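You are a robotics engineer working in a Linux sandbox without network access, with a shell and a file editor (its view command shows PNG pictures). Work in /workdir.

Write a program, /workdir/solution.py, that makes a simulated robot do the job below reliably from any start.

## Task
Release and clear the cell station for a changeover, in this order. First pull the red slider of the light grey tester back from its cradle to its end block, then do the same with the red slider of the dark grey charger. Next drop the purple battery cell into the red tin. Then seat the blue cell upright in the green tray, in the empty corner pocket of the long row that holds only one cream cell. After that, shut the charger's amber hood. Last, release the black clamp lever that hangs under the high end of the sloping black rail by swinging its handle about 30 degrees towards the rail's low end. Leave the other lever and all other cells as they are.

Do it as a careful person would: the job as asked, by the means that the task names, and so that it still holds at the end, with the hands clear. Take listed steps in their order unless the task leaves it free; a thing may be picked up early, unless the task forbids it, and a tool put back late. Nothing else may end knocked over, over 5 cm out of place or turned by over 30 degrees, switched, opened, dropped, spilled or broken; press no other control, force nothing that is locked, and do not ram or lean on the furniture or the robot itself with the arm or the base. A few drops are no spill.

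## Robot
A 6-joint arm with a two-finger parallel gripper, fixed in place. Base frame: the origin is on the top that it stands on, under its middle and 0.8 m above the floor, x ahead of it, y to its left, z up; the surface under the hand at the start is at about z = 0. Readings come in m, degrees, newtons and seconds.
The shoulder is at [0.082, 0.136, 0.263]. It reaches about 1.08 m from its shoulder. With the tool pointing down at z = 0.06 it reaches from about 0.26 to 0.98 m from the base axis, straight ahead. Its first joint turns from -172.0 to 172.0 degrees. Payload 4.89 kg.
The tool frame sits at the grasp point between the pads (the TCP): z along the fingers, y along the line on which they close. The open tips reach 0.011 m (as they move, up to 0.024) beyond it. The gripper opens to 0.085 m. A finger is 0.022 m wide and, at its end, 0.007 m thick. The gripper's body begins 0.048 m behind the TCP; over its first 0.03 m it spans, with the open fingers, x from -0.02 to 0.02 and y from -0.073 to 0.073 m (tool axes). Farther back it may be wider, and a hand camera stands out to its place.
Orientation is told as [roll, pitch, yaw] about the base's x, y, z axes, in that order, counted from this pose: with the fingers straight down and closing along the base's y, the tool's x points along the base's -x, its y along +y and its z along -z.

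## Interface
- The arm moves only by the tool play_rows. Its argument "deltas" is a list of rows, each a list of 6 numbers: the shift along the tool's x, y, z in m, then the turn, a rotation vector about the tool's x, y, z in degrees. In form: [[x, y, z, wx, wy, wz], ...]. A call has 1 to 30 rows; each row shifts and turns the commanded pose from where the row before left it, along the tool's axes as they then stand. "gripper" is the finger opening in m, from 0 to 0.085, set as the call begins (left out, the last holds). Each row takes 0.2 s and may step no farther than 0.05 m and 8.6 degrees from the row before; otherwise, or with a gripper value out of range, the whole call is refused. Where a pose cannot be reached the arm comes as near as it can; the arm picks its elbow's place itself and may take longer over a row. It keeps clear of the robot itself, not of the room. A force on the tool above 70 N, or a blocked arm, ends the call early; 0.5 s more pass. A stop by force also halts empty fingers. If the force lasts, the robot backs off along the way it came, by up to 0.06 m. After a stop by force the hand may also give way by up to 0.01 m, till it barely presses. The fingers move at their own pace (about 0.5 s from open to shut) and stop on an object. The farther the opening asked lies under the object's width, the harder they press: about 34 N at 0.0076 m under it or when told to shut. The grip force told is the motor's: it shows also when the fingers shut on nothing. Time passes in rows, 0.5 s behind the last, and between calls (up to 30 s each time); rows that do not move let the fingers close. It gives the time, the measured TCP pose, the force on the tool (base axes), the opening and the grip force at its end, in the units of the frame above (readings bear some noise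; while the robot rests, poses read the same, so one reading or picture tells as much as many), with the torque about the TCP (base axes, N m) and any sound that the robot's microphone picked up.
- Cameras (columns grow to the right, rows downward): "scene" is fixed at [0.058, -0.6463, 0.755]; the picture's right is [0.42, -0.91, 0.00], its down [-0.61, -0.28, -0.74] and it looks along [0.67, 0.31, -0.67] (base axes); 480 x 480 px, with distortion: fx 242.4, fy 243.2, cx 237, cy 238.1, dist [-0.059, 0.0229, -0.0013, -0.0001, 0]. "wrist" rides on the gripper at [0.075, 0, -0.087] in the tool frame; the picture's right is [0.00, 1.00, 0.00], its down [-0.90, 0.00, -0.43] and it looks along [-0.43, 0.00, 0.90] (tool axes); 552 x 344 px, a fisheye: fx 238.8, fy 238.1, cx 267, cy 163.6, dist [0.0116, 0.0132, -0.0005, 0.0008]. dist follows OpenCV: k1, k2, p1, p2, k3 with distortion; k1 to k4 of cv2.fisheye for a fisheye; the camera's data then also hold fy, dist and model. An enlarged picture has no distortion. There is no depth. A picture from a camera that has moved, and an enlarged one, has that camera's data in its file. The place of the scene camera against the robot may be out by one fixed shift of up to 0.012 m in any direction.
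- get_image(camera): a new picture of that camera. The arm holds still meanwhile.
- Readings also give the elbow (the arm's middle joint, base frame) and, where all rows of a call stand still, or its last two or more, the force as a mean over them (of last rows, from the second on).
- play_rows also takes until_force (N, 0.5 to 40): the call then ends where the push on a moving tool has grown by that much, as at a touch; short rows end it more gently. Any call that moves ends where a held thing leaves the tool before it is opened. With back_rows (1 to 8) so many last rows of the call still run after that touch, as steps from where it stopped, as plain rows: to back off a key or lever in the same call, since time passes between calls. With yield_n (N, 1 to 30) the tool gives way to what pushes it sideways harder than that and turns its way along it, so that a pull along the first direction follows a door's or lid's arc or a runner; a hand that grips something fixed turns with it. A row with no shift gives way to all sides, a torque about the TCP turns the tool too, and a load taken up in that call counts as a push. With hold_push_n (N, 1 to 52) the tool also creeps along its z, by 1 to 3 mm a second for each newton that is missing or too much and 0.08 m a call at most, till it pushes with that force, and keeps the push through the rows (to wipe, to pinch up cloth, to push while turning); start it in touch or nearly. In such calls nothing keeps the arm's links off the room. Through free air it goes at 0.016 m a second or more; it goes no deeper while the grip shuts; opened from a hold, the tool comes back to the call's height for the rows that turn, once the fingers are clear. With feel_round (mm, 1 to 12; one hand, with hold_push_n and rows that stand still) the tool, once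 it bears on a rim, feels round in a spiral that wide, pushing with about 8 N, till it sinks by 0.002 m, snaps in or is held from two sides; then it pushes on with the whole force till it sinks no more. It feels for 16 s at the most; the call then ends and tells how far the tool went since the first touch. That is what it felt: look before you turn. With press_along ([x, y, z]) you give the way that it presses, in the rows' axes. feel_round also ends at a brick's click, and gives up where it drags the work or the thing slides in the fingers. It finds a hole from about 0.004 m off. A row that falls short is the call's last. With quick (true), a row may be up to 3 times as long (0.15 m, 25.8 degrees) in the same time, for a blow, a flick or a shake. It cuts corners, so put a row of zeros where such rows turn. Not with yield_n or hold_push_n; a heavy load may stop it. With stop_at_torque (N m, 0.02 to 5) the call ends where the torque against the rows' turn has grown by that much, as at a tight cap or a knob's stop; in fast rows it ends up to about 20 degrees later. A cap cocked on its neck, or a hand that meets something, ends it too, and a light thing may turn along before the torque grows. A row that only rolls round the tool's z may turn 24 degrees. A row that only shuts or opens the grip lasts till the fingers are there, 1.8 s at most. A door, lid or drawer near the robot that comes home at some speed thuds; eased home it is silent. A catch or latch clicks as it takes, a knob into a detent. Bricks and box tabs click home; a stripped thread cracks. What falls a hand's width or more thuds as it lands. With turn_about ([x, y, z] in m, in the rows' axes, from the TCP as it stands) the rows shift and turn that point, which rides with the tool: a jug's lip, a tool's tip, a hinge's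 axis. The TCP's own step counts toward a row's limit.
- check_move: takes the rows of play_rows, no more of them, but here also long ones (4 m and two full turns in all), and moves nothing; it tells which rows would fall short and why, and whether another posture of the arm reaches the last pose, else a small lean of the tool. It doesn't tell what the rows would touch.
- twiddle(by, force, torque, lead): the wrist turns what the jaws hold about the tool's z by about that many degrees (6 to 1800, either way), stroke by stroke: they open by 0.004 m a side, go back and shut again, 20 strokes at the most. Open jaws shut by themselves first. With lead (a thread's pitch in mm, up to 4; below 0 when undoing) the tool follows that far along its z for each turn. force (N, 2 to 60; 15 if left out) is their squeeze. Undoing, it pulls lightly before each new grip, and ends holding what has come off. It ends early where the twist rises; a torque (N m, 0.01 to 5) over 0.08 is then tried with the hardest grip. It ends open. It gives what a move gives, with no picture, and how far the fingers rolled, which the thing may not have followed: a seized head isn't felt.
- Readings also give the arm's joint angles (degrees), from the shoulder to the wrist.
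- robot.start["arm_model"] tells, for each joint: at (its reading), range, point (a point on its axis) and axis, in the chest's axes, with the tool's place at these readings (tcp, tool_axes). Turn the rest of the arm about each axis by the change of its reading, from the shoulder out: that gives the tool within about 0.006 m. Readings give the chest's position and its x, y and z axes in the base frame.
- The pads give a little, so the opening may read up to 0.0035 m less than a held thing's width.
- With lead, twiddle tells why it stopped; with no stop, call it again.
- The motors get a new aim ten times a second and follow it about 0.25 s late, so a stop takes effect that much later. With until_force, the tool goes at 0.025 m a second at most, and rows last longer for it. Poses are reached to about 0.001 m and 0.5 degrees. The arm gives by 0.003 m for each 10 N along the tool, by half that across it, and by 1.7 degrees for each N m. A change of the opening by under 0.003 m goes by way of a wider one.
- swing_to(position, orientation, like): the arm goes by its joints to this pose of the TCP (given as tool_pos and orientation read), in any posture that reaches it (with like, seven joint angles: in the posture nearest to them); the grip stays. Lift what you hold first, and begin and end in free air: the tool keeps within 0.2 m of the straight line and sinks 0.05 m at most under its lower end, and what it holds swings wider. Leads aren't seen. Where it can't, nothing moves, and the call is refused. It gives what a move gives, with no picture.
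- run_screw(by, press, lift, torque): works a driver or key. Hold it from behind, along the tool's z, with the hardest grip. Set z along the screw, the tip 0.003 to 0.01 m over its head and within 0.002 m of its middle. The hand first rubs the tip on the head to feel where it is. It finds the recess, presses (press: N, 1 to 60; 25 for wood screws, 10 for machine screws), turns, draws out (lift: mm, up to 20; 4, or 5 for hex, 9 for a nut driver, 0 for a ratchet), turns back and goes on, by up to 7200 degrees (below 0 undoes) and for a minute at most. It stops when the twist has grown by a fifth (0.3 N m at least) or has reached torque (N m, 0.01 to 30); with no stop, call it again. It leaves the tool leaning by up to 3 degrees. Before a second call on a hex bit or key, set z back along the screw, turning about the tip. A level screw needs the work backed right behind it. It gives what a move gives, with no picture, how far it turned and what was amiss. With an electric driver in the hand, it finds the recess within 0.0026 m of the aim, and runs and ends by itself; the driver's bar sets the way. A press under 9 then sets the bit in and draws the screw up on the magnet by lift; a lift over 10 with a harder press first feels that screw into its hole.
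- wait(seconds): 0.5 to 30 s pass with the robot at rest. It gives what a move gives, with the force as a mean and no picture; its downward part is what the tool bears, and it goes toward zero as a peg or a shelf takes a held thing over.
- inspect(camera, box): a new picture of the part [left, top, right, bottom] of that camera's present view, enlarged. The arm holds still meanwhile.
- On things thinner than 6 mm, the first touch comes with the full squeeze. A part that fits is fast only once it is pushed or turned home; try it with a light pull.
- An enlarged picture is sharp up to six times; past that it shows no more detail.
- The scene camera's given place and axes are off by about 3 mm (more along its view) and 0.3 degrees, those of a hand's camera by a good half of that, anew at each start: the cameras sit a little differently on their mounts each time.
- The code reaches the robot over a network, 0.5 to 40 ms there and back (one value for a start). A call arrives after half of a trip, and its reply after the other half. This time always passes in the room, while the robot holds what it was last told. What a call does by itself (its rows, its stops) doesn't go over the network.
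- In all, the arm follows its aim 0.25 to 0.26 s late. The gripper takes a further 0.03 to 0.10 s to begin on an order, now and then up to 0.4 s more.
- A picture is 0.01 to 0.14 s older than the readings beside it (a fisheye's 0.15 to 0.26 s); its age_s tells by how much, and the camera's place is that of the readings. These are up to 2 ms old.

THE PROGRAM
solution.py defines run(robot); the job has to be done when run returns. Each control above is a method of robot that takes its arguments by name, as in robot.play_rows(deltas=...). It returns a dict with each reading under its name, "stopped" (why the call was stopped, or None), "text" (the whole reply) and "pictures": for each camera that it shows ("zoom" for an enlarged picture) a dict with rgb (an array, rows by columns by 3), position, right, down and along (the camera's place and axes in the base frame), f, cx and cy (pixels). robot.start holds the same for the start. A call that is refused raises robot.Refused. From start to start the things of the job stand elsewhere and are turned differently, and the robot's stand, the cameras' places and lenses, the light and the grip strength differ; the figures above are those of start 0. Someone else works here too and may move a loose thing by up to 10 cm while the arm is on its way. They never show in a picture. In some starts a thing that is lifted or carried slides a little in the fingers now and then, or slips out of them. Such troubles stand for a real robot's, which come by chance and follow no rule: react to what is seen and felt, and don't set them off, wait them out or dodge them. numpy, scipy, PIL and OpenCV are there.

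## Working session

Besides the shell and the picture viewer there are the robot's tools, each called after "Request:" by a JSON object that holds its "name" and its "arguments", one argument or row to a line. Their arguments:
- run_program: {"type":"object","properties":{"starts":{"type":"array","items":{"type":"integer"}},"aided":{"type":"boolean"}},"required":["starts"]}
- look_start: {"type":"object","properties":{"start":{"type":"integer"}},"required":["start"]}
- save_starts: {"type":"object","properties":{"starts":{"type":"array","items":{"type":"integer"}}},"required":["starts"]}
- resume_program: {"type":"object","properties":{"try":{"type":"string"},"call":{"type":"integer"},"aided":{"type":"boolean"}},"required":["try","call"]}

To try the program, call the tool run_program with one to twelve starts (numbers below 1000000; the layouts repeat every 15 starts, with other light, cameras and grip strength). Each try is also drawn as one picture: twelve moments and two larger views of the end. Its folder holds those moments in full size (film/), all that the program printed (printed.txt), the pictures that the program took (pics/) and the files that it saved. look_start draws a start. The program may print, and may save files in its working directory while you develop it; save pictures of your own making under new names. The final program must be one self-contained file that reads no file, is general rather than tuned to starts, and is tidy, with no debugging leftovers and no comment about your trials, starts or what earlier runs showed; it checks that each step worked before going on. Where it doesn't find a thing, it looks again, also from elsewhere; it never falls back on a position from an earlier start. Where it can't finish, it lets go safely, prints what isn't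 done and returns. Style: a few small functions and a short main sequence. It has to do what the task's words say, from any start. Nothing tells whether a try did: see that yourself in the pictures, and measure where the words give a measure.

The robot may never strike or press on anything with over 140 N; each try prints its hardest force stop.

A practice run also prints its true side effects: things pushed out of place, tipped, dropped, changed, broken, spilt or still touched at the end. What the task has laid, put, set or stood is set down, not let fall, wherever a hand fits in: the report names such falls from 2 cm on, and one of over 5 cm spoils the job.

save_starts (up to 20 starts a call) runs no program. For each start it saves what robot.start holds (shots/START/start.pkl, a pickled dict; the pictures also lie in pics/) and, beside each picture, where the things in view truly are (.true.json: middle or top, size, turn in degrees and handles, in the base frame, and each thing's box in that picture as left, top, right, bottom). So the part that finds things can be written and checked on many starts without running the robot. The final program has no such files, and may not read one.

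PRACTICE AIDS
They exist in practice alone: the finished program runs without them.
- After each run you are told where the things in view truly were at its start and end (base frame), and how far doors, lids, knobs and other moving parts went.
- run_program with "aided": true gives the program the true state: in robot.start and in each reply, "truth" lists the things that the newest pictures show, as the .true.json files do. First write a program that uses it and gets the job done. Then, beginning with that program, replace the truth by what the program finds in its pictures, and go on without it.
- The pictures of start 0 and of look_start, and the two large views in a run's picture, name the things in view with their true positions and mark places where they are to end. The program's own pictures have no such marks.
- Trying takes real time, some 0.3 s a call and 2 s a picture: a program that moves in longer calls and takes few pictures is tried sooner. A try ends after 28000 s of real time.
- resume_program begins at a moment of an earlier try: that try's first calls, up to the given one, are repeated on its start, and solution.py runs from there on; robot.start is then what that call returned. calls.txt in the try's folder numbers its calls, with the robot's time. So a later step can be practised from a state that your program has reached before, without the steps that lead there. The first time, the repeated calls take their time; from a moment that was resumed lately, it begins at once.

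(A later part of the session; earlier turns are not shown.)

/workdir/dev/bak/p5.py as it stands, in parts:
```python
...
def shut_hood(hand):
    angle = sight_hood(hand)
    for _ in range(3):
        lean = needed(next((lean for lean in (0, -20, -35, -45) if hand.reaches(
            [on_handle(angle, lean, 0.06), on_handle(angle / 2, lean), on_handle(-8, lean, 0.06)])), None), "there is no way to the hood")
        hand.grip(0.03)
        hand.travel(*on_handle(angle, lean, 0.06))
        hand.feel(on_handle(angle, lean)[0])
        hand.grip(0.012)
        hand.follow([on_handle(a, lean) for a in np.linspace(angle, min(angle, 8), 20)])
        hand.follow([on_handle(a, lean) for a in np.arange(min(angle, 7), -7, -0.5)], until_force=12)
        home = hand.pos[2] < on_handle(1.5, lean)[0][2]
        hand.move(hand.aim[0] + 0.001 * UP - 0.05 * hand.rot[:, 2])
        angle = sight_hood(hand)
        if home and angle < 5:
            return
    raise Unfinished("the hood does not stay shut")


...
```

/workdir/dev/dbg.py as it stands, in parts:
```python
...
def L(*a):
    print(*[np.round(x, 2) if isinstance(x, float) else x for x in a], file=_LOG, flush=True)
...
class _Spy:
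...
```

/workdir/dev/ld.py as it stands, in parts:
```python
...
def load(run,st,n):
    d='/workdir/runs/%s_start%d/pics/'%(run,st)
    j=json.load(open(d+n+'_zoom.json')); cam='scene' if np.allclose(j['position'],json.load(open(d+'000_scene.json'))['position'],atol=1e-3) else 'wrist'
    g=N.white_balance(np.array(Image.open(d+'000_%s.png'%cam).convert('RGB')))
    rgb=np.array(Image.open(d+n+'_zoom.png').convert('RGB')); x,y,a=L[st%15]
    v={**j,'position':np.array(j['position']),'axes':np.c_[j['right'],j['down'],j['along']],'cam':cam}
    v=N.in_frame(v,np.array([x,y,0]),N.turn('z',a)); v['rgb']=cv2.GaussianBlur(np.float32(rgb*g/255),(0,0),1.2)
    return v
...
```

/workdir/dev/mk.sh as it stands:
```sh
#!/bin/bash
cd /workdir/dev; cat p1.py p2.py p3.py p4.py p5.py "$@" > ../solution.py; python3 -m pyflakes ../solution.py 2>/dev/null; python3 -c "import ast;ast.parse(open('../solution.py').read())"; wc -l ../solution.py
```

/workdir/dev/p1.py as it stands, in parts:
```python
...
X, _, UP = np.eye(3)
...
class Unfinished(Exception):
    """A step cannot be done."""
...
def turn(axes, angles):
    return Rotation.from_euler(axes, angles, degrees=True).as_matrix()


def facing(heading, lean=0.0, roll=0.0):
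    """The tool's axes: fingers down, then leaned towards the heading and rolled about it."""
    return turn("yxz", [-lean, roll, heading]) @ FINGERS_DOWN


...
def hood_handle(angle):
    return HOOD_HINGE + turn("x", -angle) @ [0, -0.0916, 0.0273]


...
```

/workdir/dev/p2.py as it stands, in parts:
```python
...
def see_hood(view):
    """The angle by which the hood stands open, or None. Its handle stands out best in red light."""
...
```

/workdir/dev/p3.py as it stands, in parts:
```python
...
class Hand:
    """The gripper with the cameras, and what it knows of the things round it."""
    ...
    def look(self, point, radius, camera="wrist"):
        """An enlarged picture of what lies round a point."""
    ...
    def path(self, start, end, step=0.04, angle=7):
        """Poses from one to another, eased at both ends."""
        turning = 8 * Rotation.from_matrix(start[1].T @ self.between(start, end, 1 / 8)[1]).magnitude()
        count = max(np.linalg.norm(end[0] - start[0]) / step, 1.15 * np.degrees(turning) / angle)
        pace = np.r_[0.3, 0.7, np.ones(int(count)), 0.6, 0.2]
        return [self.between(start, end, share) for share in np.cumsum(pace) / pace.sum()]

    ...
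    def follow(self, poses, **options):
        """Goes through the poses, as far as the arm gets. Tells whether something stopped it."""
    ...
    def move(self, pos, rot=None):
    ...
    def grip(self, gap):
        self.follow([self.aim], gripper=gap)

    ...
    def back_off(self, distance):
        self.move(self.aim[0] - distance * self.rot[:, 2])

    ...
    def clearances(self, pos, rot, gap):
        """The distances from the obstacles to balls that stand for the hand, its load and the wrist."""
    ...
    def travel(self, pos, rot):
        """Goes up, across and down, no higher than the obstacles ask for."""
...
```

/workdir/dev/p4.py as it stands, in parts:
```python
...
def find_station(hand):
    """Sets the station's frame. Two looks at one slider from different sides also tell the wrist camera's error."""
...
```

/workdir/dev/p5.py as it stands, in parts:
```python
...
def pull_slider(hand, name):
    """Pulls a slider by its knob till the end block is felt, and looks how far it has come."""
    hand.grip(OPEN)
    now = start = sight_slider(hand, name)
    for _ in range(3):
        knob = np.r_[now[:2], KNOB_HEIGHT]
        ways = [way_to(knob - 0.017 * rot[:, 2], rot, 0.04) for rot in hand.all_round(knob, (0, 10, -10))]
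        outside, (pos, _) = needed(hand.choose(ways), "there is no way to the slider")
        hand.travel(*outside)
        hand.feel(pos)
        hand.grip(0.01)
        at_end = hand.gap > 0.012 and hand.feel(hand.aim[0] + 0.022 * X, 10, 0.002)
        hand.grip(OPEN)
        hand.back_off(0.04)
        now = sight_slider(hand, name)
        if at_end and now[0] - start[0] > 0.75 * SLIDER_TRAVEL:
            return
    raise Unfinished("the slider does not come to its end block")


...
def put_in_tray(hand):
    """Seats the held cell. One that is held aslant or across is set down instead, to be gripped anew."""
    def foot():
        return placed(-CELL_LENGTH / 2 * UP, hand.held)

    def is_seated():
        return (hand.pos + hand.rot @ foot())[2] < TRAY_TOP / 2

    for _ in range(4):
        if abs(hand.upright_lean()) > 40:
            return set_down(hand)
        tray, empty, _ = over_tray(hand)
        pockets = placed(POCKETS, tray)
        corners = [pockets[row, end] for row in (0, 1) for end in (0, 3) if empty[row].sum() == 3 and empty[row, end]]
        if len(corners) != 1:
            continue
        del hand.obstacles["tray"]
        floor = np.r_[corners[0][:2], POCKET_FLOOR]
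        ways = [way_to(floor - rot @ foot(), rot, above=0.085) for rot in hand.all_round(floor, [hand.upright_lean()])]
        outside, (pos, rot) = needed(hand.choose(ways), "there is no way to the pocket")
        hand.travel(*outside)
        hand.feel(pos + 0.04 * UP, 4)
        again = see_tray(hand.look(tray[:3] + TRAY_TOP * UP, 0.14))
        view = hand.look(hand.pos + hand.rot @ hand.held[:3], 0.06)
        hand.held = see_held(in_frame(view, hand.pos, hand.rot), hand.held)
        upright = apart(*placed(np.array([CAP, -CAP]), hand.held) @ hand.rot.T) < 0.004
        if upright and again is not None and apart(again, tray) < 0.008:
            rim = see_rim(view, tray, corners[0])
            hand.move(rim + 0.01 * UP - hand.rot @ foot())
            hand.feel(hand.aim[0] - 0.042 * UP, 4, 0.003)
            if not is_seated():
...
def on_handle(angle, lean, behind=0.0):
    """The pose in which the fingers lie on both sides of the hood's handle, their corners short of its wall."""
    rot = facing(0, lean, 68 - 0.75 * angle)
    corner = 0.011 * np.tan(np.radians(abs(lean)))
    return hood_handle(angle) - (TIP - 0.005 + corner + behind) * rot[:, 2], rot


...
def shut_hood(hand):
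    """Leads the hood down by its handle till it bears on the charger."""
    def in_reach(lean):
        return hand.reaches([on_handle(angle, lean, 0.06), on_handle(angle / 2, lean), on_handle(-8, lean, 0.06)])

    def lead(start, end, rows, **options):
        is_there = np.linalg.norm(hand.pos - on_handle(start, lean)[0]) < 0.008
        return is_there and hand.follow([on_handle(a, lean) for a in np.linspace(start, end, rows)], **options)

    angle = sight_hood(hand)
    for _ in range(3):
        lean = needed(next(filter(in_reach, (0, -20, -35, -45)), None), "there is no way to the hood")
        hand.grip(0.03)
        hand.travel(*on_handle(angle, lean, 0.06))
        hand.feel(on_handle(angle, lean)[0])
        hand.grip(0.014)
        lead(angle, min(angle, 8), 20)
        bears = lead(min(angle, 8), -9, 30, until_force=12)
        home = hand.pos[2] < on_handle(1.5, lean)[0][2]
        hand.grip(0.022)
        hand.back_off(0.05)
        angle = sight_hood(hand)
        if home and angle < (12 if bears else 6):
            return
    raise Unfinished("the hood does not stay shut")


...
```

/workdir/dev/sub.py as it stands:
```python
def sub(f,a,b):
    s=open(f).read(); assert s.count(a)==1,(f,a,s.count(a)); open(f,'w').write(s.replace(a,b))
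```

Request:
{"name": "run_program", "arguments": {
  "starts": [308,309,310,311,312,313,314,317]
}}

```text
start 308: the program ran to its end; ended at 211 s after 147 calls; force stops 0; side effects: none; picture: runs/045_start308/film.png
truly, at the start (base frame, m): red tester probe middle [0.707, -0.378, 0.056], slid to 0.013 (shut 0.0, open 0.013); red charger probe middle [0.416, -0.382, 0.056], slid to 0.013 (shut 0.0, open 0.013); purple returned cell middle [0.899, -0.514, 0.035], turned -178.0 degrees; red reject tin middle [0.558, -0.151, 0.048], turned -146.0 degrees; blue returned cell middle [0.55, -0.443, 0.035], turned 0.0 degrees; green finished tray pocket one top [0.821, -0.325, 0.003], turned 0.0 degrees; amber charger hood middle [0.377, -0.318, 0.093], turned to 80.0 degrees (shut 0.0, open 80.0); left black clamp lever middle [1.014, -0.1, 0.209], turned to -0.0 degrees (shut 0.0, open 32.0); black charge dial middle [0.478, -0.303, 0.049], turned to 0.0 degrees (shut 0.0, open 90.0); orange charge button middle [0.498, -0.38, 0.045], slid to -0.0 (shut 0.0, open 0.003); green test button middle [0.728, -0.297, 0.045], slid to -0.0 (shut 0.0, open 0.003)
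truly, at the end (base frame, m): red tester probe middle [0.72, -0.378, 0.056], slid to 0.0001 (shut 0.0, open 0.013); red charger probe middle [0.429, -0.382, 0.056], slid to 0.0003 (shut 0.0, open 0.013); purple returned cell middle [0.554, -0.161, 0.015], turned -124.0 degrees; red reject tin middle [0.56, -0.152, 0.048], turned -146.0 degrees; green finished tray pocket one top [0.821, -0.325, 0.003], turned 0.0 degrees; amber charger hood middle [0.377, -0.382, 0.073], turned to -0.0 degrees (shut 0.0, open 80.0); left black clamp lever middle [1.025, -0.1, 0.213], turned to 32.0 degrees (shut 0.0, open 32.0); new cell middle [0.933, -0.266, 0.038], turned -141.0 degrees; new cell middle [0.971, -0.266, 0.038], turned 136.0 degrees; new cell middle [0.933, -0.304, 0.038], turned -20.0 degrees; new cell middle [0.971, -0.304, 0.038], turned -176.0 degrees; new cell middle [1.009, -0.304, 0.038], turned -9.0 degrees; labelled cell middle [0.859, -0.249, 0.038], turned -71.0 degrees; labelled cell middle [0.859, -0.211, 0.038], turned -46.0 degrees; new cell middle [1.047, -0.304, 0.038], turned 29.0 degrees; black infeed tray middle [0.99, -0.285, 0.013], turned 0.0 degrees
truly, parts that move: red tester probe slides from 0 (shut) to 13 (open) mm: 13 at the start, 0.1 to 13 on the way, 0.1 at the end; red charger probe slides from 0 (shut) to 13 (open) mm: 13 at the start, 0.3 to 13 on the way, 0.3 at the end; amber charger hood turns from 0 (shut) to 80 (open) degrees: 80 at the start, -0 to 80 on the way, -0 at the end; left black clamp lever turns from 0 (shut) to 32 (open) degrees: -0 at the start, -0 to 32 on the way, 32 at the end; black charge dial turns from 0 (shut) to 90 (open) degrees: 0 at the start, 0 to 0 on the way, 0 at the end; orange charge button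 slides from 0 (shut) to 3 (open) mm: -0 at the start, -0 to -0 on the way, -0 at the end; green test button slides from 0 (shut) to 3 (open) mm: -0 at the start, -0 to -0 on the way, -0 at the end; charger contact pin slides from 0 (shut) to 4 (open) mm: -0 at the start, -0 to -0 on the way, -0 at the end
All steps are done.

start 309: the program ran to its end; ended at 213 s after 147 calls; force stops 0; side effects: none; picture: runs/045_start309/film.png
truly, at the start (base frame, m): red tester probe middle [0.697, 0.233, 0.056], slid to 0.013 (shut 0.0, open 0.013); red charger probe middle [0.494, 0.024, 0.056], slid to 0.013 (shut 0.0, open 0.013); purple returned cell middle [0.709, 0.03, 0.035], turned 105.0 degrees; red reject tin middle [0.349, 0.338, 0.048], turned 39.0 degrees; blue returned cell middle [0.645, 0.062, 0.035], turned 45.0 degrees; green finished tray pocket one top [0.753, 0.337, 0.003], turned 45.0 degrees; amber charger hood middle [0.421, 0.042, 0.093], turned to 80.0 degrees (shut 0.0, open 80.0); left black clamp lever middle [0.717, 0.646, 0.209], turned to -0.0 degrees (shut 0.0, open 32.0); orange charge button middle [0.55, 0.083, 0.045], slid to -0.0 (shut 0.0, open 0.003); black charge dial middle [0.482, 0.124, 0.049], turned to 0.0 degrees (shut 0.0, open 90.0)
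truly, at the end (base frame, m): red tester probe middle [0.706, 0.242, 0.056], slid to 0.0001 (shut 0.0, open 0.013); red charger probe middle [0.503, 0.033, 0.056], slid to 0.0 (shut 0.0, open 0.013); red reject tin middle [0.349, 0.338, 0.048], turned 39.0 degrees; blue returned cell middle [0.753, 0.338, 0.038], turned 68.0 degrees; green finished tray pocket one top [0.753, 0.337, 0.003], turned 45.0 degrees; amber charger hood middle [0.466, -0.004, 0.073], turned to -0.0 degrees (shut 0.0, open 80.0); left black clamp lever middle [0.725, 0.654, 0.213], turned to 32.0 degrees (shut 0.0, open 32.0); new cell middle [0.791, 0.458, 0.038], turned -96.0 degrees; new cell middle [0.818, 0.485, 0.038], turned -179.0 degrees; new cell middle [0.818, 0.431, 0.038], turned 24.0 degrees; new cell middle [0.844, 0.458, 0.038], turned -131.0 degrees; new cell middle [0.871, 0.485, 0.038], turned 36.0 degrees; labelled cell middle [0.726, 0.418, 0.038], turned -26.0 degrees; labelled cell middle [0.699, 0.445, 0.038], turned -1.0 degrees; new cell middle [0.898, 0.512, 0.038], turned 74.0 degrees; black infeed tray middle [0.844, 0.485, 0.013], turned 45.0 degrees
truly, parts that move: red tester probe slides from 0 (shut) to 13 (open) mm: 13 at the start, 0.1 to 13 on the way, 0.1 at the end; red charger probe slides from 0 (shut) to 13 (open) mm: 13 at the start, 0 to 13 on the way, 0 at the end; amber charger hood turns from 0 (shut) to 80 (open) degrees: 80 at the start, -0 to 80 on the way, -0 at the end; left black clamp lever turns from 0 (shut) to 32 (open) degrees: -0 at the start, -0 to 32 on the way, 32 at the end; orange charge button slides from 0 (shut) to 3 (open) mm: -0 at the start, -0 to -0 on the way, -0 at the end; black charge dial turns from 0 (shut)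 to 90 (open) degrees: 0 at the start, 0 to 0 on the way, 0 at the end; green test button slides from 0 (shut) to 3 (open) mm: -0 at the start, -0 to -0 on the way, -0 at the end; top left drawer slides from 0 (shut) to 380 (open) mm: 0 at the start, 0 to 0 on the way, 0 at the end
All steps are done.

start 310: the program ran to its end; ended at 211 s after 144 calls; force stops 0; side effects: none; picture: runs/045_start310/film.png
truly, at the start (base frame, m): red tester probe middle [0.707, -0.328, 0.056], slid to 0.013 (shut 0.0, open 0.013); red charger probe middle [0.416, -0.332, 0.056], slid to 0.013 (shut 0.0, open 0.013); purple returned cell middle [0.751, -0.532, 0.035], turned -170.0 degrees; red reject tin middle [0.558, -0.127, 0.048], turned 139.0 degrees; blue returned cell middle [0.55, -0.438, 0.035], turned 0.0 degrees; green finished tray pocket one top [0.821, -0.32, 0.003], turned 0.0 degrees; amber charger hood middle [0.377, -0.268, 0.093], turned to 80.0 degrees (shut 0.0, open 80.0); left black clamp lever middle [1.014, -0.05, 0.209], turned to -0.0 degrees (shut 0.0, open 32.0); orange charge button middle [0.498, -0.33, 0.045], slid to -0.0 (shut 0.0, open 0.003)
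truly, at the end (base frame, m): red tester probe middle [0.72, -0.328, 0.056], slid to 0.0001 (shut 0.0, open 0.013); red charger probe middle [0.429, -0.332, 0.056], slid to 0.0001 (shut 0.0, open 0.013); red reject tin middle [0.559, -0.128, 0.048], turned 139.0 degrees; amber charger hood middle [0.377, -0.332, 0.073], turned to -0.0 degrees (shut 0.0, open 80.0); left black clamp lever middle [1.025, -0.05, 0.213], turned to 32.0 degrees (shut 0.0, open 32.0); new cell middle [0.933, -0.261, 0.038], turned -141.0 degrees; new cell middle [0.971, -0.261, 0.038], turned 136.0 degrees; new cell middle [0.933, -0.299, 0.038], turned -20.0 degrees; new cell middle [0.971, -0.299, 0.038], turned -176.0 degrees; labelled cell middle [0.859, -0.206, 0.038], turned -46.0 degrees; labelled cell middle [0.859, -0.244, 0.038], turned -71.0 degrees; new cell middle [1.009, -0.299, 0.038], turned -9.0 degrees; labelled cell middle [0.821, -0.206, 0.038], turned 63.0 degrees; black infeed tray middle [0.99, -0.28, 0.013], turned 0.0 degrees; new cell middle [1.047, -0.299, 0.038], turned 29.0 degrees; green finished tray middle [0.84, -0.263, 0.013], turned 0.0 degrees
truly, parts that move: red tester probe slides from 0 (shut) to 13 (open) mm: 13 at the start, 0.1 to 13 on the way, 0.1 at the end; red charger probe slides from 0 (shut) to 13 (open) mm: 13 at the start, 0.1 to 13 on the way, 0.1 at the end; amber charger hood turns from 0 (shut) to 80 (open) degrees: 80 at the start, -0 to 80 on the way, -0 at the end; left black clamp lever turns from 0 (shut) to 32 (open) degrees: -0 at the start, -0 to 32 on the way, 32 at the end; orange charge button slides from 0 (shut) to 3 (open) mm: -0 at the start, -0 to -0 on the way, -0 at the end; charger contact pin slides from 0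 (shut) to 4 (open) mm: -0 at the start, -0 to -0 on the way, -0 at the end; black charge dial turns from 0 (shut) to 90 (open) degrees: 0 at the start, 0 to 0 on the way, 0 at the end; green test button slides from 0 (shut) to 3 (open) mm: -0 at the start, -0 to -0 on the way, -0 at the end
All steps are done.

start 311: the program ran to its end; ended at 208 s after 148 calls; force stops 0; side effects: none; picture: runs/045_start311/film.png
truly, at the start (base frame, m): red tester probe middle [0.707, -0.378, 0.056], slid to 0.013 (shut 0.0, open 0.013); red charger probe middle [0.416, -0.382, 0.056], slid to 0.013 (shut 0.0, open 0.013); purple returned cell middle [0.508, -0.557, 0.035], turned 172.0 degrees; red reject tin middle [0.543, -0.183, 0.048], turned -80.0 degrees; blue returned cell middle [0.55, -0.453, 0.035], turned 0.0 degrees; green finished tray pocket one top [0.821, -0.335, 0.003], turned 0.0 degrees; amber charger hood middle [0.377, -0.318, 0.093], turned to 80.0 degrees (shut 0.0, open 80.0); left black clamp lever middle [1.014, -0.1, 0.209], turned to -0.0 degrees (shut 0.0, open 32.0); black charge dial middle [0.478, -0.303, 0.049], turned to 0.0 degrees (shut 0.0, open 90.0); green test button middle [0.728, -0.297, 0.045], slid to -0.0 (shut 0.0, open 0.003); orange charge button middle [0.498, -0.38, 0.045], slid to -0.0 (shut 0.0, open 0.003); labelled cell middle [0.821, -0.221, 0.038], turned 63.0 degrees; labelled cell middle [0.859, -0.221, 0.038], turned -46.0 degrees; labelled cell middle [0.859, -0.259, 0.038], turned -71.0 degrees; green finished tray middle [0.84, -0.278, 0.013], turned 0.0 degrees
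truly, at the end (base frame, m): red tester probe middle [0.72, -0.378, 0.056], slid to 0.0 (shut 0.0, open 0.013); red charger probe middle [0.429, -0.382, 0.056], slid to 0.0001 (shut 0.0, open 0.013); purple returned cell middle [0.542, -0.182, 0.039], turned 167.0 degrees; red reject tin middle [0.543, -0.183, 0.048], turned -80.0 degrees; blue returned cell middle [0.821, -0.335, 0.038], turned 36.0 degrees; amber charger hood middle [0.377, -0.382, 0.073], turned to -0.0 degrees (shut 0.0, open 80.0); left black clamp lever middle [1.025, -0.1, 0.213], turned to 32.0 degrees (shut 0.0, open 32.0); new cell middle [0.933, -0.276, 0.038], turned -141.0 degrees; new cell middle [0.971, -0.276, 0.038], turned 136.0 degrees; new cell middle [0.933, -0.314, 0.038], turned -20.0 degrees; new cell middle [0.971, -0.314, 0.038], turned -176.0 degrees; new cell middle [1.009, -0.314, 0.038], turned -9.0 degrees; labelled cell middle [0.859, -0.259, 0.038], turned -71.0 degrees; labelled cell middle [0.859, -0.221, 0.038], turned -46.0 degrees; new cell middle [1.047, -0.314, 0.038], turned 29.0 degrees; black infeed tray middle [0.99, -0.295, 0.013], turned 0.0 degrees
truly, parts that move: red tester probe slides from 0 (shut) to 13 (open) mm: 13 at the start, 0 to 13 on the way, 0 at the end; red charger probe slides from 0 (shut) to 13 (open) mm: 13 at the start, 0.1 to 13 on the way, 0.1 at the end; amber charger hood turns from 0 (shut) to 80 (open) degrees: 80 at the start, -0 to 80 on the way, -0 at the end; left black clamp lever turns from 0 (shut) to 32 (open) degrees: -0 at the start, -0 to 32 on the way, 32 at the end; black charge dial turns from 0 (shut) to 90 (open) degrees: 0 at the start, 0 to 0 on the way, 0 at the end; green test button slides from 0 (shut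) to 3 (open) mm: -0 at the start, -0 to -0 on the way, -0 at the end; orange charge button slides from 0 (shut) to 3 (open) mm: -0 at the start, -0 to -0 on the way, -0 at the end; top left drawer slides from 0 (shut) to 380 (open) mm: 0 at the start, 0 to 0 on the way, 0 at the end
All steps are done.

start 312: the program ran to its end; ended at 222 s after 159 calls; force stops 0; side effects: none; picture: runs/045_start312/film.png
truly, at the start (base frame, m): red tester probe middle [0.707, -0.328, 0.056], slid to 0.013 (shut 0.0, open 0.013); red charger probe middle [0.416, -0.332, 0.056], slid to 0.013 (shut 0.0, open 0.013); purple returned cell middle [0.588, -0.427, 0.035], turned 14.0 degrees; red reject tin middle [0.535, 0.043, 0.048], turned -26.0 degrees; blue returned cell middle [0.55, -0.423, 0.035], turned 0.0 degrees; green finished tray pocket one top [0.821, -0.305, 0.003], turned 0.0 degrees; amber charger hood middle [0.377, -0.268, 0.093], turned to 80.0 degrees (shut 0.0, open 80.0); left black clamp lever middle [1.014, -0.05, 0.209], turned to -0.0 degrees (shut 0.0, open 32.0); orange charge button middle [0.498, -0.33, 0.045], slid to -0.0 (shut 0.0, open 0.003); black charge dial middle [0.478, -0.253, 0.049], turned to 0.0 degrees (shut 0.0, open 90.0)
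truly, at the end (base frame, m): red tester probe middle [0.72, -0.328, 0.056], slid to 0.0003 (shut 0.0, open 0.013); red charger probe middle [0.429, -0.332, 0.056], slid to 0.0002 (shut 0.0, open 0.013); purple returned cell middle [0.534, 0.042, 0.039], turned 9.0 degrees; red reject tin middle [0.535, 0.043, 0.048], turned -25.0 degrees; blue returned cell middle [0.821, -0.305, 0.038], turned -24.0 degrees; green finished tray pocket one top [0.821, -0.305, 0.003], turned 0.0 degrees; amber charger hood middle [0.377, -0.332, 0.073], turned to -0.0 degrees (shut 0.0, open 80.0); left black clamp lever middle [1.025, -0.05, 0.213], turned to 32.0 degrees (shut 0.0, open 32.0); new cell middle [0.933, -0.246, 0.038], turned -141.0 degrees; new cell middle [0.971, -0.246, 0.038], turned 136.0 degrees; new cell middle [0.933, -0.284, 0.038], turned -20.0 degrees; new cell middle [0.971, -0.284, 0.038], turned -176.0 degrees; labelled cell middle [0.859, -0.229, 0.038], turned -71.0 degrees; new cell middle [1.009, -0.284, 0.038], turned -9.0 degrees; labelled cell middle [0.859, -0.191, 0.038], turned -46.0 degrees; black infeed tray middle [0.99, -0.265, 0.013], turned 0.0 degrees
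truly, parts that move: red tester probe slides from 0 (shut) to 13 (open) mm: 13 at the start, 0.3 to 13 on the way, 0.3 at the end; red charger probe slides from 0 (shut) to 13 (open) mm: 13 at the start, 0.2 to 13 on the way, 0.2 at the end; amber charger hood turns from 0 (shut) to 80 (open) degrees: 80 at the start, -0 to 80 on the way, -0 at the end; left black clamp lever turns from 0 (shut) to 32 (open) degrees: -0 at the start, -0 to 32 on the way, 32 at the end; orange charge button slides from 0 (shut) to 3 (open) mm: -0 at the start, -0 to -0 on the way, -0 at the end; black charge dial turns from 0 (shut) to 90 (open) degrees: 0 at the start, 0 to 0 on the way, 0 at the end; charger contact pin slides from 0 (shut) to 4 (open) mm: -0 at the start, -0 to -0 on the way, -0 at the end; green test button slides from 0 (shut) to 3 (open) mm: -0 at the start, -0 to -0 on the way, -0 at the end
All steps are done.

start 313: the program ran to its end; ended at 200 s after 140 calls; force stops 0; side effects: none; picture: runs/045_start313/film.png
truly, at the start (base frame, m): red tester probe middle [0.607, -0.328, 0.056], slid to 0.013 (shut 0.0, open 0.013); red charger probe middle [0.316, -0.332, 0.056], slid to 0.013 (shut 0.0, open 0.013); purple returned cell middle [0.421, -0.517, 0.035], turned 54.0 degrees; red reject tin middle [0.586, -0.112, 0.048], turned -88.0 degrees; blue returned cell middle [0.45, -0.372, 0.035], turned 0.0 degrees; green finished tray pocket one top [0.721, -0.254, 0.003], turned 0.0 degrees; amber charger hood middle [0.277, -0.268, 0.093], turned to 80.0 degrees (shut 0.0, open 80.0); left black clamp lever middle [0.914, -0.05, 0.209], turned to -0.0 degrees (shut 0.0, open 32.0)
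truly, at the end (base frame, m): red tester probe middle [0.62, -0.328, 0.056], slid to 0.0001 (shut 0.0, open 0.013); red charger probe middle [0.329, -0.332, 0.056], slid to 0.0001 (shut 0.0, open 0.013); red reject tin middle [0.585, -0.111, 0.048], turned -88.0 degrees; blue returned cell middle [0.722, -0.253, 0.038], turned 11.0 degrees; green finished tray pocket one top [0.721, -0.254, 0.003], turned 0.0 degrees; amber charger hood middle [0.277, -0.332, 0.073], turned to -0.0 degrees (shut 0.0, open 80.0); left black clamp lever middle [0.925, -0.05, 0.213], turned to 32.0 degrees (shut 0.0, open 32.0); new cell middle [0.833, -0.233, 0.038], turned -20.0 degrees; new cell middle [0.833, -0.195, 0.038], turned -141.0 degrees; new cell middle [0.871, -0.233, 0.038], turned -176.0 degrees; new cell middle [0.871, -0.195, 0.038], turned 136.0 degrees; new cell middle [0.909, -0.233, 0.038], turned -9.0 degrees; labelled cell middle [0.759, -0.178, 0.038], turned -71.0 degrees; new cell middle [0.947, -0.233, 0.038], turned 29.0 degrees; black infeed tray middle [0.89, -0.214, 0.013], turned 0.0 degrees; labelled cell middle [0.759, -0.14, 0.038], turned -46.0 degrees
truly, parts that move: red tester probe slides from 0 (shut) to 13 (open) mm: 13 at the start, 0.1 to 13 on the way, 0.1 at the end; red charger probe slides from 0 (shut) to 13 (open) mm: 13 at the start, 0.1 to 13 on the way, 0.1 at the end; amber charger hood turns from 0 (shut) to 80 (open) degrees: 80 at the start, -0 to 80 on the way, -0 at the end; left black clamp lever turns from 0 (shut) to 32 (open) degrees: -0 at the start, -0 to 32 on the way, 32 at the end; black charge dial turns from 0 (shut) to 90 (open) degrees: 0 at the start, 0 to 0 on the way, 0 at the end; green test button slides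 from 0 (shut) to 3 (open) mm: -0 at the start, -0 to -0 on the way, -0 at the end; orange charge button slides from 0 (shut) to 3 (open) mm: -0 at the start, -0 to -0 on the way, -0 at the end; charger contact pin slides from 0 (shut) to 4 (open) mm: -0 at the start, -0 to -0 on the way, -0 at the end
All steps are done.

start 314: the program ran to its end; ended at 204 s after 148 calls; force stops 0; side effects: none; picture: runs/045_start314/film.png
truly, at the start (base frame, m): red tester probe middle [0.607, -0.328, 0.056], slid to 0.013 (shut 0.0, open 0.013); red charger probe middle [0.316, -0.332, 0.056], slid to 0.013 (shut 0.0, open 0.013); purple returned cell middle [0.559, -0.397, 0.035], turned 117.0 degrees; red reject tin middle [0.416, 0.08, 0.048], turned -68.0 degrees; blue returned cell middle [0.45, -0.384, 0.035], turned 0.0 degrees; green finished tray pocket one top [0.721, -0.266, 0.003], turned 0.0 degrees; amber charger hood middle [0.277, -0.268, 0.093], turned to 80.0 degrees (shut 0.0, open 80.0); left black clamp lever middle [0.914, -0.05, 0.209], turned to -0.0 degrees (shut 0.0, open 32.0); labelled cell middle [0.721, -0.152, 0.038], turned 63.0 degrees; labelled cell middle [0.759, -0.152, 0.038], turned -46.0 degrees; green test button middle [0.628, -0.247, 0.045], slid to -0.0 (shut 0.0, open 0.003); labelled cell middle [0.759, -0.19, 0.038], turned -71.0 degrees
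truly, at the end (base frame, m): red tester probe middle [0.62, -0.328, 0.056], slid to 0.0003 (shut 0.0, open 0.013); red charger probe middle [0.329, -0.332, 0.056], slid to 0.0 (shut 0.0, open 0.013); purple returned cell middle [0.433, 0.079, 0.039], turned -156.0 degrees; red reject tin middle [0.416, 0.08, 0.048], turned -68.0 degrees; blue returned cell middle [0.72, -0.265, 0.038], turned 11.0 degrees; green finished tray pocket one top [0.721, -0.266, 0.003], turned 0.0 degrees; amber charger hood middle [0.277, -0.332, 0.073], turned to 0.2 degrees (shut 0.0, open 80.0); left black clamp lever middle [0.925, -0.05, 0.213], turned to 32.0 degrees (shut 0.0, open 32.0); new cell middle [0.833, -0.207, 0.038], turned -141.0 degrees; new cell middle [0.871, -0.207, 0.038], turned 136.0 degrees; new cell middle [0.833, -0.245, 0.038], turned -20.0 degrees; new cell middle [0.871, -0.245, 0.038], turned -176.0 degrees; new cell middle [0.909, -0.245, 0.038], turned -9.0 degrees; labelled cell middle [0.759, -0.19, 0.038], turned -71.0 degrees; new cell middle [0.947, -0.245, 0.038], turned 29.0 degrees; labelled cell middle [0.759, -0.152, 0.038], turned -46.0 degrees
truly, parts that move: red tester probe slides from 0 (shut) to 13 (open) mm: 13 at the start, 0.3 to 13 on the way, 0.3 at the end; red charger probe slides from 0 (shut) to 13 (open) mm: 13 at the start, 0 to 13 on the way, 0 at the end; amber charger hood turns from 0 (shut) to 80 (open) degrees: 80 at the start, -0 to 80 on the way, 0.2 at the end; left black clamp lever turns from 0 (shut) to 32 (open) degrees: -0 at the start, -0 to 32 on the way, 32 at the end; green test button slides from 0 (shut) to 3 (open) mm: -0 at the start, -0 to -0 on the way, -0 at the end; black charge dial turns from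 0 (shut) to 90 (open) degrees: 0 at the start, 0 to 0 on the way, 0 at the end; orange charge button slides from 0 (shut) to 3 (open) mm: -0 at the start, -0 to -0 on the way, -0 at the end; charger contact pin slides from 0 (shut) to 4 (open) mm: -0 at the start, -0 to -0 on the way, -0 at the end
All steps are done.

start 317: the program ran to its end; ended at 183 s after 132 calls; force stops 0; side effects: none; picture: runs/045_start317/film.png
truly, at the start (base frame, m): red tester probe middle [0.268, -0.732, 0.056], slid to 0.013 (shut 0.0, open 0.013); red charger probe middle [0.06, -0.529, 0.056], slid to 0.013 (shut 0.0, open 0.013); purple returned cell middle [-0.064, -0.746, 0.035], turned -90.0 degrees; red reject tin middle [0.395, -0.518, 0.048], turned -176.0 degrees; blue returned cell middle [0.09, -0.688, 0.035], turned -45.0 degrees; green finished tray pocket one top [0.365, -0.796, 0.003], turned -45.0 degrees; amber charger hood middle [0.077, -0.456, 0.093], turned to 80.0 degrees (shut 0.0, open 80.0); left black clamp lever middle [0.682, -0.752, 0.209], turned to -0.0 degrees (shut 0.0, open 32.0); black charge dial middle [0.159, -0.517, 0.049], turned to 0.0 degrees (shut 0.0, open 90.0); orange charge button middle [0.119, -0.585, 0.045], slid to -0.0 (shut 0.0, open 0.003); green test button middle [0.34, -0.689, 0.045], slid to -0.0 (shut 0.0, open 0.003)
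truly, at the end (base frame, m): red tester probe middle [0.277, -0.741, 0.056], slid to 0.0005 (shut 0.0, open 0.013); red charger probe middle [0.069, -0.538, 0.056], slid to 0.0002 (shut 0.0, open 0.013); purple returned cell middle [0.399, -0.527, 0.039], turned -54.0 degrees; red reject tin middle [0.395, -0.518, 0.048], turned -176.0 degrees; blue returned cell middle [0.365, -0.795, 0.038], turned -23.0 degrees; green finished tray pocket one top [0.365, -0.796, 0.003], turned -45.0 degrees; amber charger hood middle [0.032, -0.502, 0.073], turned to -0.0 degrees (shut 0.0, open 80.0); left black clamp lever middle [0.682, -0.752, 0.209], turned to -0.0 degrees (shut 0.0, open 32.0); charger contact pin middle [-0.008, -0.462, 0.054], slid to -0.0 (shut 0.0, open 0.004); orange charge button middle [0.119, -0.585, 0.045], slid to -0.0 (shut 0.0, open 0.003); black charge dial middle [0.159, -0.517, 0.049], turned to 0.0 degrees (shut 0.0, open 90.0); green test button middle [0.34, -0.689, 0.045], slid to -0.0 (shut 0.0, open 0.003)
truly, parts that move: red tester probe slides from 0 (shut) to 13 (open) mm: 13 at the start, 0.5 to 13 on the way, 0.5 at the end; red charger probe slides from 0 (shut) to 13 (open) mm: 13 at the start, 0.2 to 13 on the way, 0.2 at the end; amber charger hood turns from 0 (shut) to 80 (open) degrees: 80 at the start, -0 to 80 on the way, -0 at the end; left black clamp lever turns from 0 (shut) to 32 (open) degrees: -0 at the start, -0 to -0 on the way, -0 at the end; black charge dial turns from 0 (shut) to 90 (open) degrees: 0 at the start, 0 to 0 on the way, 0 at the end; orange charge button slides from 0 (shut) to 3 (open) mm: -0 at the start, -0 to -0 on the way, -0 at the end; green test button slides from 0 (shut) to 3 (open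) mm: -0 at the start, -0 to -0 on the way, -0 at the end; tester contact pin slides from 0 (shut) to 4 (open) mm: -0 at the start, -0 to -0 on the way, -0 at the end
Stopped: a place is out of reach. Not done: shut the hood; release the lever.
```

```bash
cd /workdir; tail -17 runs/045_start317/calls.txt; python3 - <<'E'
import pickle,numpy as np,json,glob
for d in sorted(glob.glob('/workdir/runs/0[234]*')):
    st=int(d.split('start')[1])
    if st%15 in (2,6):
        j=json.load(open(d+'/pics/000_scene.json')); print(d[-12:],np.round(j['position'],3),end=' | ')
E
cd dev; ./mk.sh dbg.py
```

```text
116 155.3 s inspect
117 155.5 s check_move
118 155.6 s check_move
119 156.5 s play_rows
120 158.4 s play_rows
121 162.1 s play_rows
122 163.1 s play_rows
123 167.6 s play_rows
124 173.1 s play_rows
125 174.0 s play_rows
126 175.5 s play_rows
127 175.6 s check_move
128 177.3 s play_rows
129 180.4 s play_rows
130 181.4 s play_rows
131 182.3 s play_rows
132 183.2 s play_rows
s/022_start6 [ 0.396 -0.503  0.605] | s/023_start6 [ 0.396 -0.503  0.605] | /024_start32 [ 0.054 -0.647  0.765] | /024_start36 [ 0.053 -0.648  0.765] | s/025_start2 [ 0.055 -0.498  0.765] | s/025_start6 [ 0.396 -0.503  0.605] | s/026_start6 [ 0.396 -0.503  0.605] | s/027_start6 [ 0.396 -0.503  0.605] | s/028_start2 [ 0.055 -0.498  0.765] | 029_start107 [ 0.053 -0.651  0.765] | 029_start111 [ 0.054 -0.647  0.765] | 030_start122 [ 0.054 -0.648  0.765] | 030_start126 [ 0.222 -0.5    0.764] | 034_start141 [ 0.219 -0.646  0.765] | 036_start152 [ 0.055 -0.502  0.765] | /039_start21 [ 0.396 -0.504  0.766] | 040_start302 [ 0.22  -0.648  0.764] | 040_start306 [ 0.397 -0.503  0.765] | 1001 ../solution.pyTraceback (most recent call last):
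  File "<stdin>", line 5, in <module>
FileNotFoundError: [Errno 2] No such file or directory: '/workdir/runs/041_start306/pics/000_scene.json'
```

Request:
{"name": "run_program", "arguments": {
  "starts": [317],
  "aided": true
}}

```text
start 317: the program ran to its end; ended at 212 s after 148 calls; force stops 0; side effects: none; picture: runs/046_start317/film.png
truly, at the start (base frame, m): red tester probe middle [0.268, -0.732, 0.056], slid to 0.013 (shut 0.0, open 0.013); red charger probe middle [0.06, -0.529, 0.056], slid to 0.013 (shut 0.0, open 0.013); purple returned cell middle [-0.064, -0.746, 0.035], turned -90.0 degrees; red reject tin middle [0.395, -0.518, 0.048], turned -176.0 degrees; blue returned cell middle [0.09, -0.688, 0.035], turned -45.0 degrees; green finished tray pocket one top [0.365, -0.796, 0.003], turned -45.0 degrees; amber charger hood middle [0.077, -0.456, 0.093], turned to 80.0 degrees (shut 0.0, open 80.0); left black clamp lever middle [0.682, -0.752, 0.209], turned to -0.0 degrees (shut 0.0, open 32.0); black charge dial middle [0.159, -0.517, 0.049], turned to 0.0 degrees (shut 0.0, open 90.0); orange charge button middle [0.119, -0.585, 0.045], slid to -0.0 (shut 0.0, open 0.003); green test button middle [0.34, -0.689, 0.045], slid to -0.0 (shut 0.0, open 0.003)
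truly, at the end (base frame, m): red tester probe middle [0.277, -0.741, 0.056], slid to 0.0001 (shut 0.0, open 0.013); purple returned cell middle [0.403, -0.545, 0.04], turned -47.0 degrees; red reject tin middle [0.395, -0.518, 0.048], turned -176.0 degrees; amber charger hood middle [0.032, -0.502, 0.073], turned to -0.0 degrees (shut 0.0, open 80.0); left black clamp lever middle [0.689, -0.76, 0.213], turned to 32.0 degrees (shut 0.0, open 32.0); new cell middle [0.486, -0.834, 0.038], turned 174.0 degrees; new cell middle [0.513, -0.861, 0.038], turned 91.0 degrees; new cell middle [0.459, -0.861, 0.038], turned -65.0 degrees; new cell middle [0.486, -0.887, 0.038], turned 139.0 degrees; labelled cell middle [0.446, -0.769, 0.038], turned -116.0 degrees; labelled cell middle [0.472, -0.743, 0.038], turned -91.0 degrees; new cell middle [0.513, -0.914, 0.038], turned -54.0 degrees; black infeed tray middle [0.513, -0.887, 0.013], turned -45.0 degrees; new cell middle [0.54, -0.941, 0.038], turned -16.0 degrees; labelled cell middle [0.445, -0.716, 0.038], turned 18.0 degrees; green finished tray middle [0.419, -0.77, 0.013], turned -45.0 degrees
truly, parts that move: red tester probe slides from 0 (shut) to 13 (open) mm: 13 at the start, 0.1 to 13 on the way, 0.1 at the end; red charger probe slides from 0 (shut) to 13 (open) mm: 13 at the start, 0 to 13 on the way, 0 at the end; amber charger hood turns from 0 (shut) to 80 (open) degrees: 80 at the start, -0 to 80 on the way, -0 at the end; left black clamp lever turns from 0 (shut) to 32 (open) degrees: -0 at the start, -0 to 32 on the way, 32 at the end; black charge dial turns from 0 (shut) to 90 (open) degrees: 0 at the start, 0 to 0 on the way, 0 at the end; orange charge button slides from 0 (shut) to 3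 (open) mm: -0 at the start, -0 to -0 on the way, -0 at the end; green test button slides from 0 (shut) to 3 (open) mm: -0 at the start, -0 to -0 on the way, -0 at the end; tester contact pin slides from 0 (shut) to 4 (open) mm: -0 at the start, -0 to -0 on the way, -0 at the end
All steps are done.
```

```bash
cd /workdir/runs; grep -A17 -m1 "^hood" 046_start317/log.txt | cut -c1-170; grep -A17 -m1 "^hood" 024_start32/log.txt | cut -c1-170 | tail -9; python3 - <<'E'
from PIL import Image
import glob
fs=[sorted(glob.glob('/workdir/runs/045_start317/film/*'))[i] for i in (0,-1)]
W=Image.new('RGB',(1280,400))
for i,f in enumerate(fs): W.paste(Image.open(f),(640*i,0))
f=Image.open('/workdir/runs/045_start317/film.png').crop((0,600,1280,1000))
V=Image.new('RGB',(1280,400));V.paste(f,(0,0));V.save('/tmp/a.png')
E
```

```text
hood 80.0
  check no would fall short: row 5, 6 (row 5: the arm would meet the robot's body; short by 0.066 m and 20.0 degrees; ano
  #119 t157 1 {'gripper': 0.03} [-290.4  -31.5  221. ] e [ 0.5  0.  -1. ] F [-0.3 -0.6 -0.6] g 30.3 0.0 j -106 -61 
  #120 t159 7  [-304.    39.8  214.7] e [-0.7 -0.6 -0.6] F [ 0.5 -0.4  0.2] g 30.3 0.1 j -98 -52 
  #121 t163 15 {'until_force': 5} [-324.4   48.1  158. ] e [-0.6 -0.2 -1.5] F [-0.3  0.1  0.9] g 30.3 0.1 j -99 -54 
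  #122 t164 1 {'gripper': 0.014} [-324.4   48.1  158. ] e [-0.5 -0.1 -1.1] F [ 0.4 -0.1  0.3] g 14.0 0.1 j -99 -54 
  #123 t168 20  [-324.3  -64.5   93.8] e [-0.5 -0.2 -0.2] F [-0.8  0.5 -0.6] g 14.0 0.1 j -111 -79 
  #124 t173 30 {'until_force': 12} [-324.3  -71.2   76. ] e [-0.5  2.6 13.2] F [-0.1  0.6  3.2] g 14.3 1.2 j -112 -83 stopped in row 23: touch
  #125 t174 1 {'gripper': 0.022} [-324.2  -71.4   75.5] e [ 0.1 -0.2 -0.5] F [-0.4  0.4 -0.2] g 22.4 0.1 j -112 -83 
  #126 t176 5  [-308.  -116.1   91. ] e [-0.6 -0.4 -0.1] F [ 0.4 -0.1  0.2] g 22.4 0.0 j -112 -83 
 choose [-291.   -31.6  222.3] head 0 lean 0 room 70
  #128 t178 6  [-306.7 -116.   174.7] e [ 0.8 -0.2 -0.3] F [ 0.5 -0.1 -0.1] g 22.4 0.0 j -112 -83 
  #129 t181 16  [-295.2  -50.9  211.9] e [ -4.2 -19.3 -10.4] F [0.2 0.2 0.1] g 22.4 0.0 j -109 -67 
  #130 t182 6  [-295.2  -50.9  211.9] e [ -4.2 -19.3 -10.4] F [0.6 0.  0.1] g 22.4 0.1 j -109 -67 
  #131 t184 6  [-290.8  -32.7  221.6] e [ 0.2 -1.1 -0.7] F [-0.3  0.4 -0.4] g 22.4 0.1 j -106 -62 
 look 21 sight_hood wrist
hood -4.0
  #133 t185 1 {'gripper': 0.085} [-290.8  -32.8  221.5] e [ 0.1 -0.9 -0.6] F [ 0.8 -0.4 -0.4] g 85.3 0.1 j -106 -62 
 choose [-291.   -31.6  222.3] head 0 lean 0 room 70
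  #128 t174 6  [-309.9 -111.3  174.3] e [-0.2  0.9 -0.7] F [0.8 0.1 0. ] g 0.01 j -112 -82 
  #129 t178 16  [-290.7  -30.6  222.2] e [ 0.3  1.  -0.1] F [0.7 0.3 0.2] g 0.01 j -106 -61 
 look 21 sight_hood wrist
hood -4
  #131 t179 1 {'gripper': 0.085} [-290.7  -30.6  222.1] e [ 0.2  0.7 -0.2] F [0.4 0.2 0. ] g 0.09 j -106 -61 
  #132 t183 17  [236.9 111.9 228.2] e [-2.1  0.9  0.7] F [ 0.2 -0.4 -0.2] g 0.09 j -82 -84 
 look 22 sight wrist
  #134 t184 6  [196.9 204.7 230.2] e [ 0.2  1.1 -0.3] F [-0.1 -0.  -0.3] g 0.09 j -78 -59 
```

View /tmp/a.png

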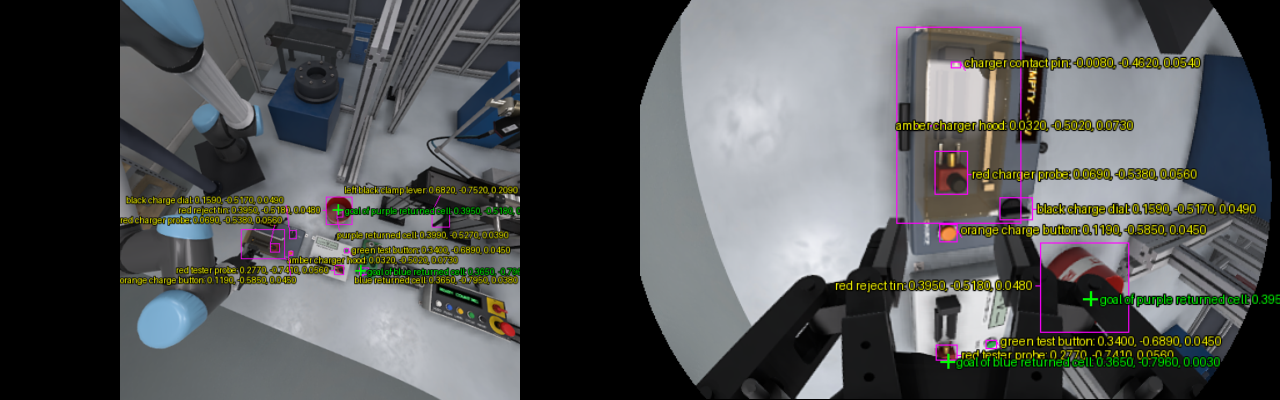

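```bash
cd /workdir/dev; python3 - <<'E'
from sub import sub
sub('p3.py','''        for _ in range(3):
            if self.follow(self.path(self.aim, goal)):
                raise Unfinished("the hand was stopped on its way")
            if np.linalg.norm(self.pos - pos) < 0.008:
                return
        raise Unfinished("a place is out of reach")
''','''        for _ in range(4):
            if self.follow(self.path(self.aim, goal)):
                raise Unfinished("the hand was stopped on its way")
            if np.linalg.norm(self.pos - pos) < 0.008:
                return
            self.swing_forward()
        raise Unfinished("a place is out of reach")

    def swing_forward(self):
        """Swings a little to the robot's front, if there is room: that gets the elbow round the robot's own stand."""
        swing = turn("z", -4 * np.sign(self.axes[1] @ (self.pos - self.base)))
        poses = self.path(self.aim, (self.base + swing @ (self.pos - self.base), swing @ self.rot))
        if all(self.clearances(p, r, self.gap).min() > 0.03 for p, r in poses):
            self.follow(poses, until_force=5)
''')
sub('p5.py','''        hand.grip(0.022)
        hand.back_off(0.05)
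''','''        hand.move(hand.aim[0] + 0.001 * UP - 0.05 * hand.rot[:, 2])
''')
E
cat > q6.py <<'E'


def run(robot):
    """Walks into the stand's limit on purpose, then tries the leaned viewpoint."""
    hand = Hand(_Spy(robot))
    find_station(hand)
    hand.grip(0.03)
    for lean, shift in ((0, 0.0), (0, -0.012), (-20, 0)):
        view = hood_handle(0) + [0.04, 0.02, 0.15], facing(0, lean)
        hand.travel(*view)
        L('hood at lean', lean); see_hood(hand.look(hood_handle(40), 0.09))
        p, r = on_handle(-4, -20, 0.05)
        hand.travel(p + [shift, 0, 0.085], r)
        L('back', lean, shift)
        try:
            hand.travel(*view)
        except Unfinished as e:
            L('FAILED', e)
E
./mk.sh dbg.py q6.py
```

```text
1026 ../solution.py
```

Request:
{"name": "run_program", "arguments": {
  "starts": [317],
  "aided": true
}}

```text
start 317: the program ran to its end; ended at 64 s after 39 calls; force stops 0; side effects: none; picture: runs/047_start317/film.png
truly, at the start (base frame, m): red tester probe middle [0.268, -0.732, 0.056], slid to 0.013 (shut 0.0, open 0.013); red charger probe middle [0.06, -0.529, 0.056], slid to 0.013 (shut 0.0, open 0.013); purple returned cell middle [-0.064, -0.746, 0.035], turned -90.0 degrees; red reject tin middle [0.395, -0.518, 0.048], turned -176.0 degrees; blue returned cell middle [0.09, -0.688, 0.035], turned -45.0 degrees; green finished tray pocket one top [0.365, -0.796, 0.003], turned -45.0 degrees; amber charger hood middle [0.077, -0.456, 0.093], turned to 80.0 degrees (shut 0.0, open 80.0); left black clamp lever middle [0.682, -0.752, 0.209], turned to -0.0 degrees (shut 0.0, open 32.0); black charge dial middle [0.159, -0.517, 0.049], turned to 0.0 degrees (shut 0.0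, open 90.0); orange charge button middle [0.119, -0.585, 0.045], slid to -0.0 (shut 0.0, open 0.003); green test button middle [0.34, -0.689, 0.045], slid to -0.0 (shut 0.0, open 0.003)
truly, at the end (base frame, m): red tester probe middle [0.268, -0.732, 0.056], slid to 0.013 (shut 0.0, open 0.013); red charger probe middle [0.06, -0.529, 0.056], slid to 0.013 (shut 0.0, open 0.013); purple returned cell middle [-0.064, -0.746, 0.035], turned -90.0 degrees; red reject tin middle [0.395, -0.518, 0.048], turned -176.0 degrees; blue returned cell middle [0.09, -0.688, 0.035], turned -45.0 degrees; green finished tray pocket one top [0.365, -0.796, 0.003], turned -45.0 degrees; amber charger hood middle [0.077, -0.456, 0.093], turned to 80.0 degrees (shut 0.0, open 80.0); left black clamp lever middle [0.682, -0.752, 0.209], turned to -0.0 degrees (shut 0.0, open 32.0); charger contact pin middle [-0.008, -0.462, 0.054], slid to -0.0 (shut 0.0, open 0.004); orange charge button middle [0.119, -0.585, 0.045], slid to -0.0 (shut 0.0, open 0.003); black charge dial middle [0.159, -0.517, 0.049], turned to 0.0 degrees (shut 0.0, open 90.0); green test button middle [0.34, -0.689, 0.045], slid to -0.0 (shut 0.0, open 0.003)
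truly, parts that move: red tester probe slides from 0 (shut) to 13 (open) mm: 13 at the start, 13 to 13 on the way, 13 at the end; red charger probe slides from 0 (shut) to 13 (open) mm: 13 at the start, 13 to 13 on the way, 13 at the end; amber charger hood turns from 0 (shut) to 80 (open) degrees: 80 at the start, 80 to 80 on the way, 80 at the end; left black clamp lever turns from 0 (shut) to 32 (open) degrees: -0 at the start, -0 to -0 on the way, -0 at the end; black charge dial turns from 0 (shut) to 90 (open) degrees: 0 at the start, 0 to 0 on the way, 0 at the end; orange charge button slides from 0 (shut) to 3 (open) mm: -0 at the start, -0 to -0 on the way, -0 at the end; green test button slides from 0 (shut) to 3 (open) mm: -0 at the start, -0 to -0 on the way, -0 at the end; tester contact pin slides from 0 (shut) to 4 (open) mm: -0 at the start, -0 to -0 on the way, -0 at the end
```

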